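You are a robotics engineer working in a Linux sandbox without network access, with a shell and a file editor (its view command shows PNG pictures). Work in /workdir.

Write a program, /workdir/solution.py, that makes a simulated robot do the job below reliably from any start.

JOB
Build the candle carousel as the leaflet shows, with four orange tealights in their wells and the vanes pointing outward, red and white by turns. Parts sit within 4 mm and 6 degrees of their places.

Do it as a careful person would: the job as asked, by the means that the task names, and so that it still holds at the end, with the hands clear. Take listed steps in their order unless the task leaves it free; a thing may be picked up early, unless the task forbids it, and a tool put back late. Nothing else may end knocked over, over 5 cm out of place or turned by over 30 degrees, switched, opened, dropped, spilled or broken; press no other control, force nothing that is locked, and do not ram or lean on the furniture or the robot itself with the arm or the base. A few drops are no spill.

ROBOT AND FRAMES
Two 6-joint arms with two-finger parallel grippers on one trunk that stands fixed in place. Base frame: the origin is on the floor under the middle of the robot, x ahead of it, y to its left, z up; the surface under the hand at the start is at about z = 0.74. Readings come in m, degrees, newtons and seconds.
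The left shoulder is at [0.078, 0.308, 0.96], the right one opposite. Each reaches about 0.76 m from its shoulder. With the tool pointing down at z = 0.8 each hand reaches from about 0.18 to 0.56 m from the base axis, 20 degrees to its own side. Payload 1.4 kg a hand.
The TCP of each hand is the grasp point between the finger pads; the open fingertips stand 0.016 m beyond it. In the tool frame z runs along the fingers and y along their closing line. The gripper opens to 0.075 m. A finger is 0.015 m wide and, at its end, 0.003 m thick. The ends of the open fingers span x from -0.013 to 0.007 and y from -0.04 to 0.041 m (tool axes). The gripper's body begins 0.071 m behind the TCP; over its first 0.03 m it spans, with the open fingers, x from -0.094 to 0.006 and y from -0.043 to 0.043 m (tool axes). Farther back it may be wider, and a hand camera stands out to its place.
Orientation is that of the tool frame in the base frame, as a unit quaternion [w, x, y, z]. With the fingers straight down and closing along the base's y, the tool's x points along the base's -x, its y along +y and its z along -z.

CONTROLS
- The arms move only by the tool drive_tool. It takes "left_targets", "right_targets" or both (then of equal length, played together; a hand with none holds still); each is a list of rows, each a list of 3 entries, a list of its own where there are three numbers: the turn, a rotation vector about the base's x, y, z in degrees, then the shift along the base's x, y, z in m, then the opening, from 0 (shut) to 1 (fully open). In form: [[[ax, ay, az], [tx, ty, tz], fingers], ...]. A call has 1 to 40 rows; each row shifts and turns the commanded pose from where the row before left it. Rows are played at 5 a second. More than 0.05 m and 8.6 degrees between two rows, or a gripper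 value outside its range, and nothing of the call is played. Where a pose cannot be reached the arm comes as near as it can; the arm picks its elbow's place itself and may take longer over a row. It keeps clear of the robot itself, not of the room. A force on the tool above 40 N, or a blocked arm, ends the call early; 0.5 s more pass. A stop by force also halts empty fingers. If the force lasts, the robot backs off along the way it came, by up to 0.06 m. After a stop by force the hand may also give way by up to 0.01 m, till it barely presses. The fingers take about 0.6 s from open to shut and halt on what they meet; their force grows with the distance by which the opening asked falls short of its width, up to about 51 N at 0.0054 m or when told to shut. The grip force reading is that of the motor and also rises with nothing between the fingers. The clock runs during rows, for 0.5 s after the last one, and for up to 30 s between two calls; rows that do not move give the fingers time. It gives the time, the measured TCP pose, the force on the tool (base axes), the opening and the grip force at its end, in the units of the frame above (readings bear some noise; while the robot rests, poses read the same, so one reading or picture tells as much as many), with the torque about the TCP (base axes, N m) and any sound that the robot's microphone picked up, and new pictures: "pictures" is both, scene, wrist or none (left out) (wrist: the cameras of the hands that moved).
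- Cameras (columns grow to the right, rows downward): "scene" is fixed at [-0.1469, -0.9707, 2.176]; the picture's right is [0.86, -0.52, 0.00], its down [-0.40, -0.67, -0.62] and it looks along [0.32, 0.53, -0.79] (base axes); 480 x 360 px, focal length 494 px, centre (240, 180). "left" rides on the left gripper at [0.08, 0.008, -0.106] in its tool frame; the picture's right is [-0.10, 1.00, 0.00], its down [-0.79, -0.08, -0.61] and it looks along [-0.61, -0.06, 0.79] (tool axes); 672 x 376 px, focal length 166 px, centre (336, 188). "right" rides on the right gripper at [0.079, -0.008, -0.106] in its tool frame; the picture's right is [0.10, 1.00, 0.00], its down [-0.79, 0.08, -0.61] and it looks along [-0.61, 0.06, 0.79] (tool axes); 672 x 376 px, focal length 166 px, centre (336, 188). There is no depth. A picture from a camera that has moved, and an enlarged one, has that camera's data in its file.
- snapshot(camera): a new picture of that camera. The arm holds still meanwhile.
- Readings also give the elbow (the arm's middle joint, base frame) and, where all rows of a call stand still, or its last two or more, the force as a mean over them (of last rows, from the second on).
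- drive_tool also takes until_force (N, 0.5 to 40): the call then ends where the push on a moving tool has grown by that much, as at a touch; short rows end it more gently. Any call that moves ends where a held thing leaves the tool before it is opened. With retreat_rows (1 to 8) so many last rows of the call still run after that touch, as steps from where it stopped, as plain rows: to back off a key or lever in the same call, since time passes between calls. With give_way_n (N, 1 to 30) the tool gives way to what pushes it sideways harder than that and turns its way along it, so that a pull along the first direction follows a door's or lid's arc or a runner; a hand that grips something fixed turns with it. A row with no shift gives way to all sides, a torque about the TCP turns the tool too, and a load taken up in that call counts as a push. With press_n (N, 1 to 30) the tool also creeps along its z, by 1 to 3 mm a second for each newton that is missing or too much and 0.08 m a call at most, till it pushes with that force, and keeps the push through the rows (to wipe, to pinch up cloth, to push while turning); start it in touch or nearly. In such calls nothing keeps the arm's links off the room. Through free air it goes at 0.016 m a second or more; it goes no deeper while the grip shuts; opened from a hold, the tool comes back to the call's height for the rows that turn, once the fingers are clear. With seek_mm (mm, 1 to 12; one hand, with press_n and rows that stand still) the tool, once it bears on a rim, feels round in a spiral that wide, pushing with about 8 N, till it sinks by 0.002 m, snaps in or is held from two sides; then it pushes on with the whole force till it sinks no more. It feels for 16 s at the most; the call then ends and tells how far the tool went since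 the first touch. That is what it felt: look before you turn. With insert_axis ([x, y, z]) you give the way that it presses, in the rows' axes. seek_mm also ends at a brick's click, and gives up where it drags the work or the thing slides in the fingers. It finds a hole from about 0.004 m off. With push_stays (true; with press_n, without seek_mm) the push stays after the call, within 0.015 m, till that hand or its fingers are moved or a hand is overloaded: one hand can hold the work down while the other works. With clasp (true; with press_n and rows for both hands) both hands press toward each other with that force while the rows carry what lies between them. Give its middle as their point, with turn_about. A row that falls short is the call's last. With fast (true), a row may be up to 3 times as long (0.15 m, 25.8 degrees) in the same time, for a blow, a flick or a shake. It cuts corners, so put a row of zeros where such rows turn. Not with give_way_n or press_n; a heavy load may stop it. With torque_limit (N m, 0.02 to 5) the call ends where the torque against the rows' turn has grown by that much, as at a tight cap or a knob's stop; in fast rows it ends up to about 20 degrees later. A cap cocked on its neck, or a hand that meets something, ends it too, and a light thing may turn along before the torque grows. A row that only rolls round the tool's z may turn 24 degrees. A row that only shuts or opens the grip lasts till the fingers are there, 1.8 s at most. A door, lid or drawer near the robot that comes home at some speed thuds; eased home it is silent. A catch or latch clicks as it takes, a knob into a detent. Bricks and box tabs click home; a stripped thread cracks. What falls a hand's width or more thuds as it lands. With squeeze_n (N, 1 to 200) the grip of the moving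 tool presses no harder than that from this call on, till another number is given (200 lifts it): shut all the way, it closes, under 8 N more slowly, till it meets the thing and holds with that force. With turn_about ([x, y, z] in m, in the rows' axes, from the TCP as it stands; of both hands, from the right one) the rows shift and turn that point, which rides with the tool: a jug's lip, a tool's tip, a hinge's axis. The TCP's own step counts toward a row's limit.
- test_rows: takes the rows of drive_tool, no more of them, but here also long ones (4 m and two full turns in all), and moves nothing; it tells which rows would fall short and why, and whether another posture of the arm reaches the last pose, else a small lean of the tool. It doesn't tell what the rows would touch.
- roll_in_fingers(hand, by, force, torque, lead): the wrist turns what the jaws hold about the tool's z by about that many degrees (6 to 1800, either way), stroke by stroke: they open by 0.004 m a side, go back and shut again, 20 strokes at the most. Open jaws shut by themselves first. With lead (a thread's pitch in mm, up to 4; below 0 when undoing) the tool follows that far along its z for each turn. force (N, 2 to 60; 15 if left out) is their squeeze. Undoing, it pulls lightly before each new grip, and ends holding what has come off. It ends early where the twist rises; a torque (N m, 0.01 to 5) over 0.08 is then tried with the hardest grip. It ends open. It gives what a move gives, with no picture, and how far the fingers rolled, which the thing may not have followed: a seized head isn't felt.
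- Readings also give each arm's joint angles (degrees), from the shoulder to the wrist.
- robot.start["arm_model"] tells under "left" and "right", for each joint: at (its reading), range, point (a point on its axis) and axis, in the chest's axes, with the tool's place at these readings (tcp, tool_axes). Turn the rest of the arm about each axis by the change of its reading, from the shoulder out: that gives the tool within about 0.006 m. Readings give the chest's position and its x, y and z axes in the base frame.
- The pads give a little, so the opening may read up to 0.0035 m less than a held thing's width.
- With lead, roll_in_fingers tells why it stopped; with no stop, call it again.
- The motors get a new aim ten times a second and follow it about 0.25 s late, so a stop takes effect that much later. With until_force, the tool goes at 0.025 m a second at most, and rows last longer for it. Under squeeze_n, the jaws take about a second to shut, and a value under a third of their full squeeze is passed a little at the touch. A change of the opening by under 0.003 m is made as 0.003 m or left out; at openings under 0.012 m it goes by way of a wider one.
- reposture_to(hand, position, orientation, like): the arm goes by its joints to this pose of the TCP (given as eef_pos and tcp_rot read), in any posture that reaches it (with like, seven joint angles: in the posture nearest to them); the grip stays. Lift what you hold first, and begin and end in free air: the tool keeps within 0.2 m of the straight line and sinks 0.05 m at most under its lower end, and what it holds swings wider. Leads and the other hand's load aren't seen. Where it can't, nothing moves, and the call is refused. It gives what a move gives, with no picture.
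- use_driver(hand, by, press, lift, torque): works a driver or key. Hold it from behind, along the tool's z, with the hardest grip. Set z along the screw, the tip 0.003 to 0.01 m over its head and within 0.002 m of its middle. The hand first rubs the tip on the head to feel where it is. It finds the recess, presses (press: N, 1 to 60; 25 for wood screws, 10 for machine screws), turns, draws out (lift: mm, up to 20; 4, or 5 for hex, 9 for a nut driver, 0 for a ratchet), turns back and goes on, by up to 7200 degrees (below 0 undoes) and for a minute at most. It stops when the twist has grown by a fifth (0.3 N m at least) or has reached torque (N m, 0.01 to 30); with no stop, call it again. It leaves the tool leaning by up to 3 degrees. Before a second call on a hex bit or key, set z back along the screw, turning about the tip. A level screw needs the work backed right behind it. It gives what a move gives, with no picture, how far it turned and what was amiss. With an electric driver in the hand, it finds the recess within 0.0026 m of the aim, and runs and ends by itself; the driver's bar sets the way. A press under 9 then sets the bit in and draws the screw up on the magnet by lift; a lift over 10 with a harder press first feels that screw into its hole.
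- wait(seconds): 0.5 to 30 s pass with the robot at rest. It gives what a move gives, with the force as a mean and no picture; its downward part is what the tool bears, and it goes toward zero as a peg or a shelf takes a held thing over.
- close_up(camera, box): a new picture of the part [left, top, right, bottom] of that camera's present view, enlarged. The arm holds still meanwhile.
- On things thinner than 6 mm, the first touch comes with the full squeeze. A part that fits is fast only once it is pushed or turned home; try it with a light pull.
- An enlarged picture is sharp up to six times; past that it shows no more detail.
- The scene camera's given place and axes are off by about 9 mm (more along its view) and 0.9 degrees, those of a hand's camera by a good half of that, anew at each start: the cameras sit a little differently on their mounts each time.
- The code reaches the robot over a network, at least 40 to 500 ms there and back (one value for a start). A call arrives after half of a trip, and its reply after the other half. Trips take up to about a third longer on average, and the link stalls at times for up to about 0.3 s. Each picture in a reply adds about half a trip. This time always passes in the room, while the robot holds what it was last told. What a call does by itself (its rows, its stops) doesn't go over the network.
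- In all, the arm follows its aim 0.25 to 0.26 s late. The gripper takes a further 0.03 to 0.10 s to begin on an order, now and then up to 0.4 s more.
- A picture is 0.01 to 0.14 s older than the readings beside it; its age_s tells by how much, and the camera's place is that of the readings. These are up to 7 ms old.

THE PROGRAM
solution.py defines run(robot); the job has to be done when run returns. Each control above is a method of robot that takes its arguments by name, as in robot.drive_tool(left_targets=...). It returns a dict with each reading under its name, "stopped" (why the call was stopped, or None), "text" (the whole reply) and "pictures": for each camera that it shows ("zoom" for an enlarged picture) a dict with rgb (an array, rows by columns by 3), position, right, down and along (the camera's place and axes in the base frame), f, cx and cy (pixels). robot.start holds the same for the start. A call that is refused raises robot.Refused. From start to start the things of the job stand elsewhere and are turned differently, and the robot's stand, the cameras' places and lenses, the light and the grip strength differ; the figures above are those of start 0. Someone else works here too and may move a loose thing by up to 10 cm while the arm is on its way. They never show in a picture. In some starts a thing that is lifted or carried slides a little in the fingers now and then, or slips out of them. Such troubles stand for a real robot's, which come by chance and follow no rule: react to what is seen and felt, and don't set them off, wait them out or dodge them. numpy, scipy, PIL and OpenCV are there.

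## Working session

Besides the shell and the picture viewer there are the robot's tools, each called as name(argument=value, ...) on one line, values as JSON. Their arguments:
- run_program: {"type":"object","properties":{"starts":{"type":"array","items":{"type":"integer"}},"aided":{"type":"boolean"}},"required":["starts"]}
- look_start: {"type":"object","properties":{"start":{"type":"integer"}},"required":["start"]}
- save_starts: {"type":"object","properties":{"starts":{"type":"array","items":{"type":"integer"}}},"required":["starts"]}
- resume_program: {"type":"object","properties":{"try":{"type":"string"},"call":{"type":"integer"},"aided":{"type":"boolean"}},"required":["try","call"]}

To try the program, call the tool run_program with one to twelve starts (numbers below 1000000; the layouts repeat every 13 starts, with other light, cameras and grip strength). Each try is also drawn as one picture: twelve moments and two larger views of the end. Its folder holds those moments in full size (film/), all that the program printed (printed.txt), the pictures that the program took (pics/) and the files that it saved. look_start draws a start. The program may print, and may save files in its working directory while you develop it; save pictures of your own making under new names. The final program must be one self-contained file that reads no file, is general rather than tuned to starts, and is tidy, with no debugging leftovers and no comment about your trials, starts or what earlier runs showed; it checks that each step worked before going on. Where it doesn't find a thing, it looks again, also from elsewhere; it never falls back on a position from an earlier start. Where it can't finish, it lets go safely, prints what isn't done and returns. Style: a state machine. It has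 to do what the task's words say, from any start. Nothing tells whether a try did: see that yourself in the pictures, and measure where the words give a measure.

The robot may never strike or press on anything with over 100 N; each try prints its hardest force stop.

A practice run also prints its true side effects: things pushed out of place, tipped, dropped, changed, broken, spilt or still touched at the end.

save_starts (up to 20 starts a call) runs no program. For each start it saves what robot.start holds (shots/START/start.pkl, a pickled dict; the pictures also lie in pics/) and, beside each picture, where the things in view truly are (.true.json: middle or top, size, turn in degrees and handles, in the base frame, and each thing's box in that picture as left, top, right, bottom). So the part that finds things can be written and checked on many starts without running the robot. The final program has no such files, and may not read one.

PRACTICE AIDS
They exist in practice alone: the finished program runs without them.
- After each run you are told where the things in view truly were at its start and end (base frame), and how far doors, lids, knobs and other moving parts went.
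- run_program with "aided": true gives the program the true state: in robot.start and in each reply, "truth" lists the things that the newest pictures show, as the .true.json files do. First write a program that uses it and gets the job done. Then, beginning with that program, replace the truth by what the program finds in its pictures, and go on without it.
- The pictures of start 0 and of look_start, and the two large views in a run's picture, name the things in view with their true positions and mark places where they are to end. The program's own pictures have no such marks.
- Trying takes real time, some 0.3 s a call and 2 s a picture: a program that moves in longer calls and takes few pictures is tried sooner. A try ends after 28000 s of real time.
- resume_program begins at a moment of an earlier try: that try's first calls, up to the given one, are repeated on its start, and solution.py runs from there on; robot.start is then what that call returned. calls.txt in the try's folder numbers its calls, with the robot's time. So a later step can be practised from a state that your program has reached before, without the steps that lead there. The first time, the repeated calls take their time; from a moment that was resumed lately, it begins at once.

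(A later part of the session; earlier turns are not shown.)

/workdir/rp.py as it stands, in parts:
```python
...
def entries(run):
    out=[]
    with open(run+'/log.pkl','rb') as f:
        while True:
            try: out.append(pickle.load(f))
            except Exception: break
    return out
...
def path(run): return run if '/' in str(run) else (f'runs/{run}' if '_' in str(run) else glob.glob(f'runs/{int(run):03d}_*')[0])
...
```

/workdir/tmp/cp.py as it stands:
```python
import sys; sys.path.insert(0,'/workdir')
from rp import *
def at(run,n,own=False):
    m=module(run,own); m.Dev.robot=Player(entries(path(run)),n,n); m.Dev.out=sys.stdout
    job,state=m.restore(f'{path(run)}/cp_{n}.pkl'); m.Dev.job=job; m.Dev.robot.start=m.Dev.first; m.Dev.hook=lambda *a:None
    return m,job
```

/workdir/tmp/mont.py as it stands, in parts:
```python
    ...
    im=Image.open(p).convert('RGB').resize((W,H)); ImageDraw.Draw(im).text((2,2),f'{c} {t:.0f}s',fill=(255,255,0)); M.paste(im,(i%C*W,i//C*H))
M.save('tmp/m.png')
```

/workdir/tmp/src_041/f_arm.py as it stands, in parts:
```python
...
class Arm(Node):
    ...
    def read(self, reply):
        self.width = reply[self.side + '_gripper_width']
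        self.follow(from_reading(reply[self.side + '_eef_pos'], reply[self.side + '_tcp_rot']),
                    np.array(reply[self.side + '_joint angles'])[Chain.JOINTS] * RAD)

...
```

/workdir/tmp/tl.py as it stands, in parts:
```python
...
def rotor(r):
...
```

```bash
cd /workdir && cat > tmp/tl2.py <<'EOF'
exec(open('tmp/tl.py').read().split('for run in runs:')[0])
for run in runs:
    E=entries(path(run)); txt=open(path(run)+'/notes.txt').read(); by={e[0]:e for e in E}
    c=int(re.findall(r'^(\d+) state CHECK finial',txt,re.M)[-1]); print('==',run)
    for n in range(c-13,c+2):
        e=by[n]; r=e[3]; fin=[(t['centre'],t['tilt']) for t in r.get('truth') or [] if t['name']=='finial']
        notes=[l.split(' ',1)[1][:75] for l in txt.splitlines() if l.startswith(f'{n} ') and l.split()[1] in('level','nudge')]
        side='left' if 'left_targets' in e[2] else 'right'
        print(n,e[1][:5],rotor(r),fin,r.get(side+'_wrist_force') if e[1]=='drive_tool' else '',notes)
EOF
./py tmp/tl2.py 040_start4063 040_start4047 040_start4013 2>&1 | sed 's/array//g;s/np.float64//g' | cut -c1-250
```

```text
== 040_start4063
919 close (([-1.8,  3.5]), (5.4), 4) [([0.538, 0.01, 0.938], 3)]  []
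920 drive (([-1.8,  3.5]), (5.4), 4) [([0.538, 0.01, 0.937], 3)] [-3.0, 2.3, 2.3] ['nudge [ 0.    0.77  0.    0.   -0.    0.  ] [ 0.01  0.25 -0.07 -0.16 -0.01 ']
921 drive (([-1.8,  3.5]), (5.4), 4) [([0.538, 0.01, 0.926], 2)] [-4.5, 3.0, 0.7] ['nudge [ 0.    0.56  0.    0.   -0.    0.  ] [ 0.03  1.09  0.02  0.03 -0.01 ']
922 drive (([-0.5,  2.1]), (3.8), 2) [([0.538, 0.01, 0.924], 2)] [-3.6, 3.2, 1.0] ['nudge [ 0.    0.44  0.   -0.31 -0.    0.  ] [ 0.01  0.24  0.   -0.32  0.01 ']
923 drive (([-0.5,  2.1]), (3.8), 2) [([0.538, 0.01, 0.924], 2)] [0.4, 0.9, -0.5] []
924 close (([-0.5,  2.1]), (3.8), 2) [([0.538, 0.01, 0.924], 2)]  []
925 close (([-0.5,  2.1]), (3.8), 2) [([0.538, 0.01, 0.924], 2)]  ['level [ 0.15 -0.71 -2.79  2.59  0.46 -0.  ]']
926 drive (([-0.5,  1.3]), (4.0), 1) [([0.538, 0.01, 0.924], 1)] [-5.2, 3.6, 1.4] ['nudge [ 0.    0.29  0.    0.   -1.16 -3.62] [-0.07  0.14 -0.05 -0.13 -1.02 ', 'level [-0.08 -0.32 -2.04  1.52  1.08  2.89]']
927 drive (([-1. ,  0.3]), (3.4), 1) [([0.538, 0.009, 0.924], 1)] [-6.9, 3.4, 1.0] ['nudge [ 0.    0.23  0.    0.   -0.49 -1.37] [ 0.02  0.03 -0.01 -0.03 -0.39 ', 'level [-0.14 -0.2  -1.91  0.9   1.46  4.32]']
928 drive (([-1. ,  0.3]), (3.4), 1) [([0.538, 0.009, 0.924], 1)] [-8.3, 5.1, 1.7] ['nudge [ 0.    0.22  0.    0.   -0.    0.  ] [-0.03  0.02  0.   -0.   -0.   ', 'level [-0.38 -0.6  -1.72  0.8   1.5   4.4 ]']
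929 drive (([-1. ,  0.3]), (3.4), 1) [([0.538, 0.009, 0.924], 1)] [-5.5, 3.4, 2.1] ['nudge [ 0.    0.2   0.    0.   -0.23  0.  ] [-0.02  0.02 -0.02 -0.02 -0.17 ', 'level [-0.3  -0.17 -1.74  0.93  1.45  4.49]']
930 drive (([-1. ,  0.3]), (3.4), 1) [([0.538, 0.009, 0.924], 1)] [-0.5, -0.5, -1.2] []
931 drive (([-0.5,  2.1]), (3.6), 2) [([0.538, 0.009, 0.924], 2)] [1.0, -1.0, -0.5] []
932 drive (([-1.5,  2.4]), (4.7), 3) [([0.537, 0.009, 0.924], 3)] [-1.9, 0.7, -0.5] []
933 close (([-1.5,  2.4]), (4.7), 3) [([0.537, 0.009, 0.924], 3)]  []
== 040_start4047
993 drive (([-0.5,  2.1]), (3.8), 2) [([0.473, 0.125, 0.934], 3)] [-2.5, 1.0, 1.2] ['nudge [ 0.    0.98  0.    0.   -0.    0.69] [ 0.08  0.58  0.1   0.   -0.08 ']
994 drive (([-0.8,  3.2]), (4.9), 3) [([0.473, 0.125, 0.928], 2)] [-4.3, 1.6, 1.5] ['nudge [ 0.    0.49  0.   -0.18 -0.    0.  ] [-0.01  0.69  0.03 -0.07  0.01 ']
995 drive (([-0.5,  2.1]), (3.7), 2) [([0.476, 0.124, 0.925], 3)] [-3.7, 1.5, 0.6] ['nudge [ 0.    0.88  0.   -0.49 -0.    0.  ] [-0.01  0.67 -0.   -0.79  0.01 ']
996 drive (([-0.7,  2.3]), (3.4), 3) [([0.476, 0.124, 0.924], 3)] [-6.1, 2.1, 0.1] ['nudge [ 0.    0.21  0.    0.28 -0.    0.  ] [ 0.01  0.04  0.01  0.01 -0.01 ']
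997 drive (([-0.9,  2.5]), (3.6), 3) [([0.476, 0.124, 0.924], 3)] [1.6, 0.2, 0.9] []
998 close (([-0.9,  2.5]), (3.6), 3) [([0.476, 0.124, 0.924], 3)]  []
999 close (([-0.7,  2.3]), (3.6), 3) [([0.476, 0.124, 0.924], 3)]  ['level [-0.19 -0.65 -3.11  2.06  0.33  0.  ]']
1000 drive (([-1.3,  1.4]), (2.6), 2) [([0.476, 0.123, 0.924], 2)] [-1.2, 1.5, 2.7] ['nudge [ 0.93  0.41 -0.    0.    1.94  0.  ] [0.89 0.05 0.   0.02 1.48 0.04]', 'level [ 0.62  0.95 -2.72  0.88  0.77  0.09]']
1001 drive (([-1.3,  1.4]), (3.8), 2) [([0.476, 0.124, 0.924], 2)] [-3.1, 0.5, 2.2] ['nudge [ 0.    0.36 -0.    0.   -0.   -1.1 ] [-0.09  0.03  0.02  0.01  0.1  ', 'level [ 0.31 -0.43 -2.33  0.47  0.84  0.54]']
1002 drive (([-1.7,  1. ]), (4.1), 2) [([0.476, 0.124, 0.924], 2)] [-7.3, 2.6, 2.4] ['nudge [ 0.    0.31 -0.    0.   -0.    0.  ] [ 0.03  0.07 -0.02 -0.01  0.09 ', 'level [ 0.19 -0.61 -1.87  0.33  0.84  0.61]']
1003 drive (([-2. ,  0.9]), (4.2), 2) [([0.477, 0.124, 0.924], 2)] [-6.3, 2.7, 3.1] ['nudge [ 0.    0.25 -0.    0.   -0.    0.41] [ 0.01  0.07 -0.02 -0.2  -0.   ', 'level [-0.51  0.11 -1.73  0.53  0.92  0.36]']
1004 drive (([-2. ,  0.9]), (4.1), 2) [([0.477, 0.124, 0.924], 2)] [2.1, -1.2, 1.2] []
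1005 drive (([-2.1,  0.6]), (3.8), 2) [([0.474, 0.123, 0.924], 2)] [2.7, -0.5, 0.7] []
1006 drive (([-2.1,  0.6]), (3.8), 2) [([0.474, 0.123, 0.924], 2)] [-0.7, 0.9, -1.2] []
1007 close (([-2.1,  0.6]), (3.8), 2) [([0.474, 0.123, 0.924], 2)]  []
== 040_start4013
875 drive (([1.4, 1.2]), (3.3), 1) [([0.396, -0.036, 0.934], 3)] [-2.9, 2.1, 1.4] ['nudge [0.   1.11 0.   0.   0.   0.65] [ 0.06  0.7   0.09 -0.1  -0.02  0.44]']
876 drive (([2.5, 1.3]), (4.0), 2) [([0.396, -0.036, 0.929], 2)] [-4.0, 2.9, 0.1] ['nudge [0.   0.38 0.   0.   0.   0.  ] [ 0.04  0.65  0.01 -0.02 -0.   -0.05]']
877 drive (([ 2.8, -0.5]), (5.3), 3) [([0.398, -0.038, 0.926], 2)] [-1.0, 1.2, 3.5] ['nudge [ 0.    0.87  0.   -0.24  0.    0.  ] [ 0.01  0.55 -0.03 -0.66 -0.02 ']
878 drive (([1.5, 1.2]), (4.4), 2) [([0.398, -0.038, 0.925], 2)] [-4.4, 4.6, 0.8] ['nudge [0.   0.34 0.   0.44 0.   0.  ] [ 0.03  0.16  0.02  0.05 -0.08 -0.01]']
879 drive (([1.5, 1.2]), (4.4), 2) [([0.398, -0.038, 0.925], 2)] [0.0, -0.8, 0.5] []
880 close (([1.5, 1.2]), (4.4), 2) [([0.398, -0.038, 0.925], 2)]  []
881 close (([1.5, 1.2]), (4.4), 2) [([0.398, -0.038, 0.925], 2)]  ['level [ 0.33 -1.22 -3.47  0.66 -1.79  0.  ]']
882 drive (([1.5, 1.2]), (5.3), 2) [([0.398, -0.039, 0.925], 2)] [-4.2, 4.5, 1.9] ['nudge [ 0.    0.51  0.   -0.27 -1.43 -4.83] [-0.03  0.18  0.11 -0.35 -1.4  ', 'level [-0.43 -0.01 -2.3   0.08 -0.59  4.69]']
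883 drive (([1.5, 1.2]), (5.4), 2) [([0.398, -0.039, 0.925], 2)] [-5.9, 5.0, 1.4] ['nudge [ 0.    0.3   0.    0.   -0.48 -1.52] [-0.03  0.03  0.04 -0.03 -0.59 ', 'level [-0.16  0.4  -1.99 -0.01 -0.36  6.14]']
884 drive (([1.5, 1.2]), (5.6), 2) [([0.398, -0.039, 0.925], 2)] [-5.1, 3.5, 1.4] ['nudge [0.   0.24 0.   0.   0.   0.  ] [-0.    0.06 -0.06  0.05 -0.01 -0.1 ]', 'level [-0.23  0.36 -1.75 -0.07 -0.37  6.23]']
885 drive (([0.9, 1.1]), (5.5), 1) [([0.398, -0.04, 0.925], 2)] [-4.0, 4.3, 3.6] ['nudge [0.   0.22 0.   0.   0.   0.  ] [-0.01 -0.01 -0.03 -0.01 -0.   -0.05]', 'level [-0.49  0.39 -2.03 -0.05 -0.31  6.26]']
886 drive (([0.6, 1.2]), (5.5), 1) [([0.398, -0.04, 0.925], 2)] [-0.2, -0.4, 0.0] []
887 drive (([-0.3,  1.8]), (2.9), 2) [([0.393, -0.035, 0.924], 2)] [0.5, -0.7, 0.3] []
888 drive (([-0.3,  1.8]), (2.9), 2) [([0.393, -0.035, 0.924], 2)] [0.3, -1.2, -1.4] []
889 close (([-0.3,  1.8]), (2.9), 2) [([0.393, -0.035, 0.924], 2)]  []
```

```bash
cd /workdir && ls runs/042_start5005/film runs/042_start5005/pics | head -24 | tr '\n' ' '; cat > tmp/ends.py <<'EOF'
import cv2,glob,numpy as np
ims=[]
for d in sorted(glob.glob('runs/042_*')):
    fs=sorted(glob.glob(d+'/film/*.png')+glob.glob(d+'/film/*.jpg')); fs=[f for f in fs if cv2.imread(f).shape[:2]==(360,480)] or fs
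    im=cv2.imread(fs[-1]); h,w=im.shape[:2]; im=im[int(.1*h):int(.9*h),int(.25*w):int(.95*w)]
    im=cv2.resize(im,(372,320),interpolation=cv2.INTER_CUBIC); cv2.putText(im,d[-4:],(4,18),0,0.6,(0,255,255),2); ims.append(im)
cv2.imwrite('tmp/m.png',np.vstack([np.hstack(ims[i:i+4]) for i in (0,4,8)]))
EOF
./py tmp/ends.py; head -3 runs/042_start5015/calls.txt; grep -il "thud" runs/042_*/calls.txt runs/042_*/pics/*.json | head
```

```text
runs/042_start5005/film: 00_0s.png 01_46s.png 02_112s.png 03_169s.png 04_260s.png 05_365s.png 06_566s.png 07_777s.png 08_957s.png 09_1120s.png 10_1402s.png 11_1576s.png  runs/042_start5005/pics: 000_left.json 000_left.png 000_right.json 000_right.png 000_scene.json 000_scene.png 005_left.json 005_left.png 006_zoom.json 1 3.2 s drive_tool
2 7.5 s drive_tool
3 10.7 s drive_tool
```

View /workdir/tmp/m.png

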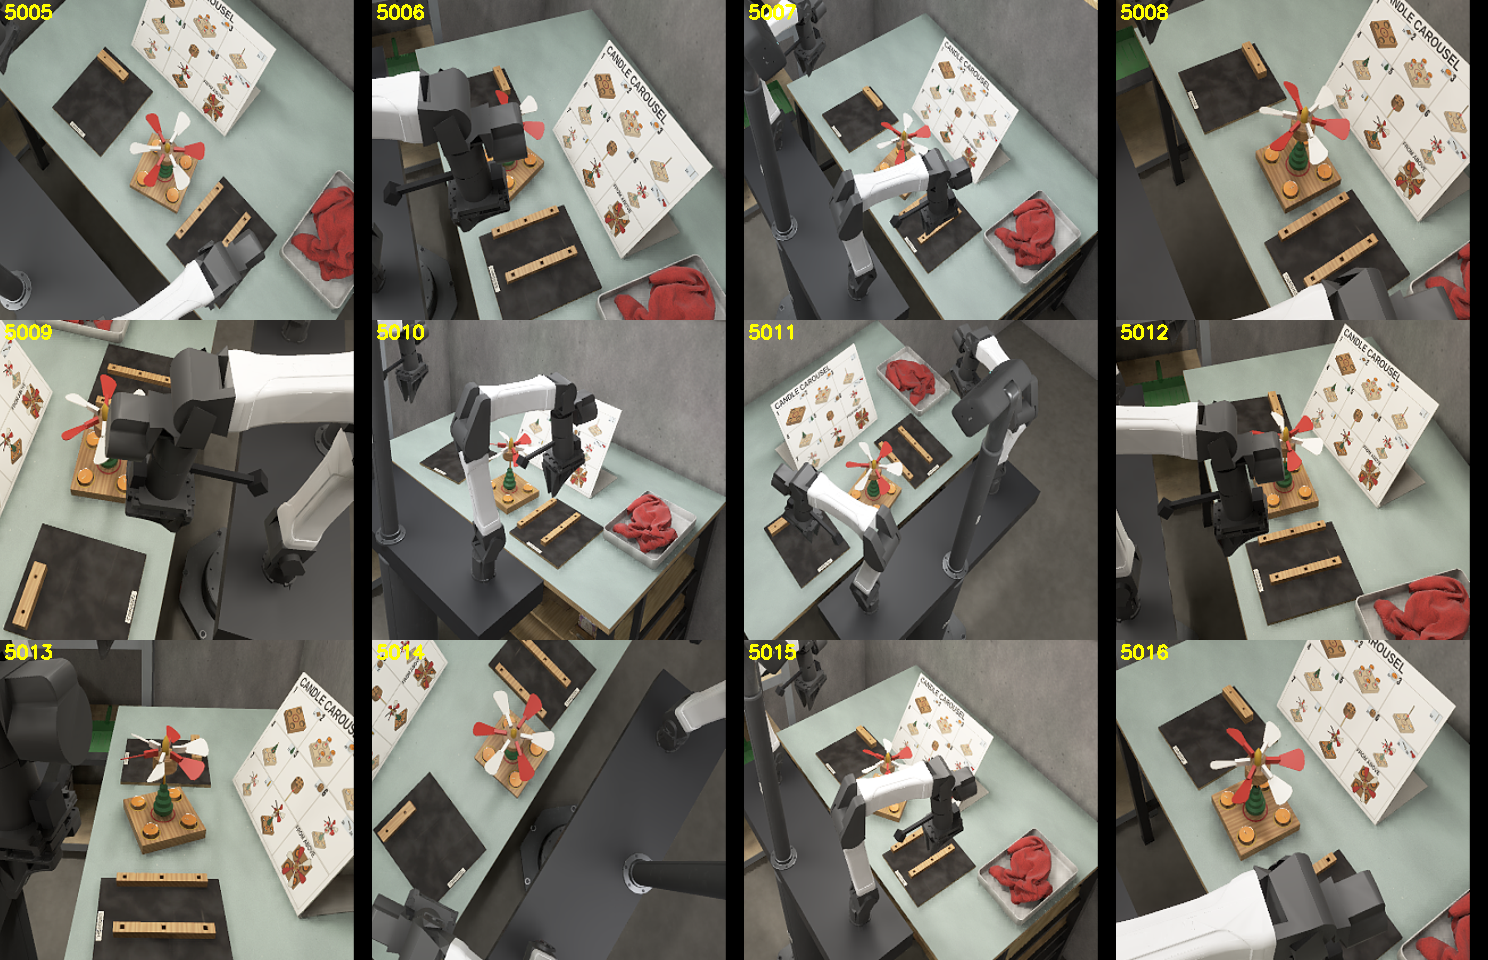

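View /workdir/runs/042_start5015/film.png

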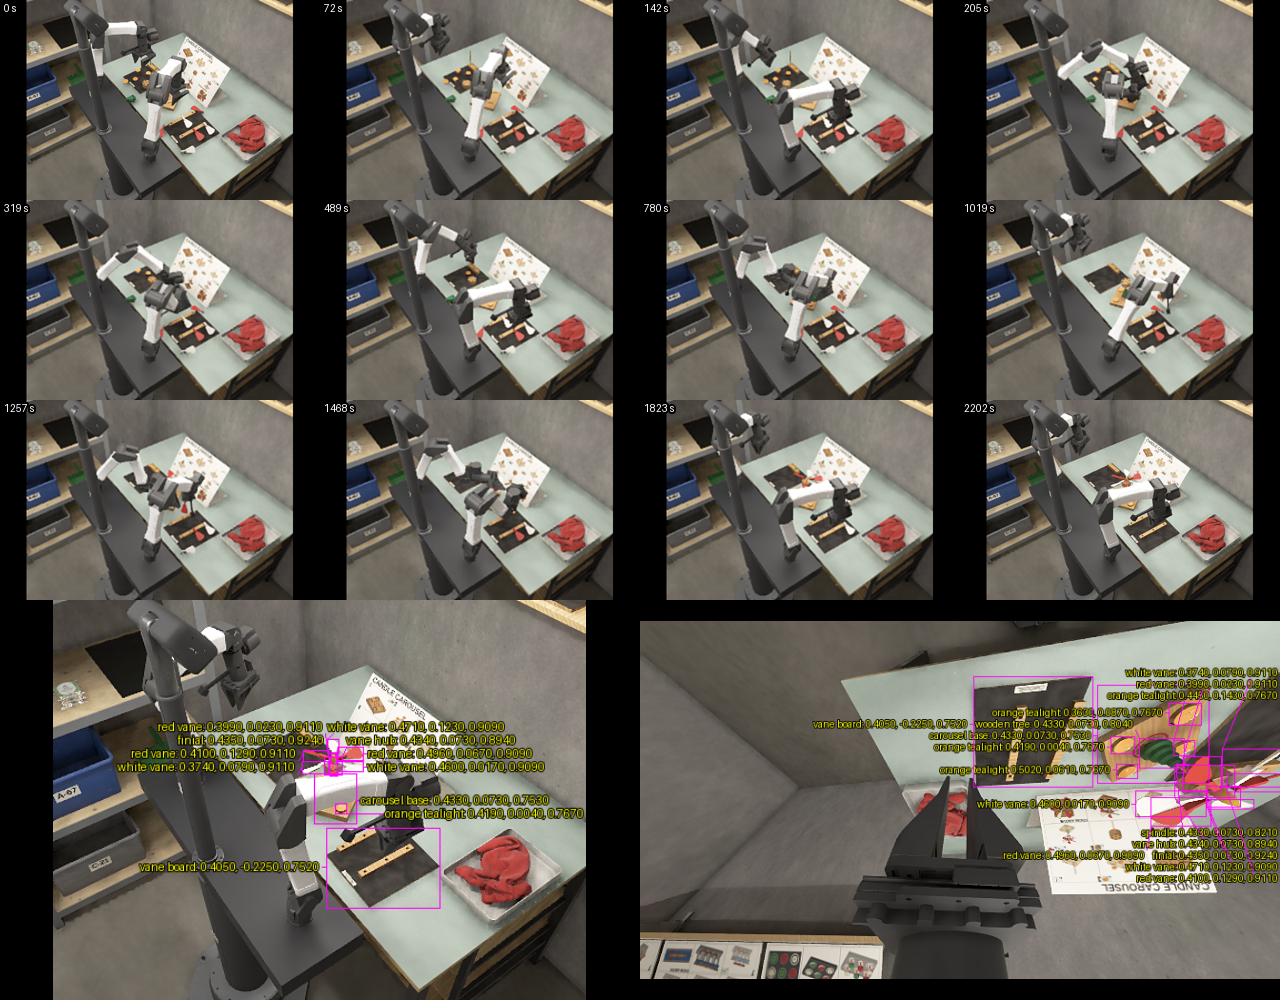

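View /workdir/runs/042_start5009/film.png

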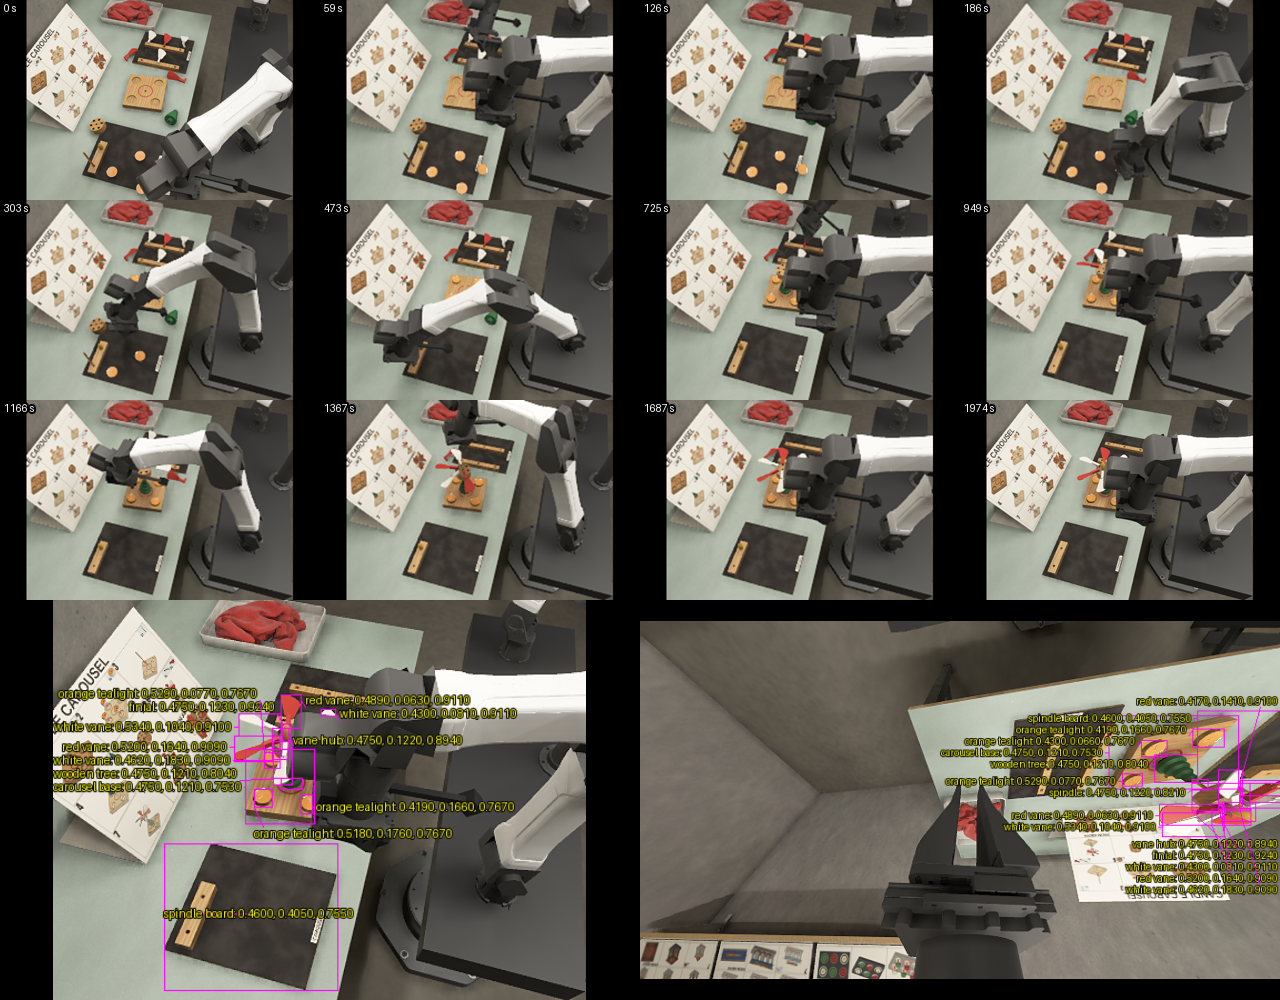

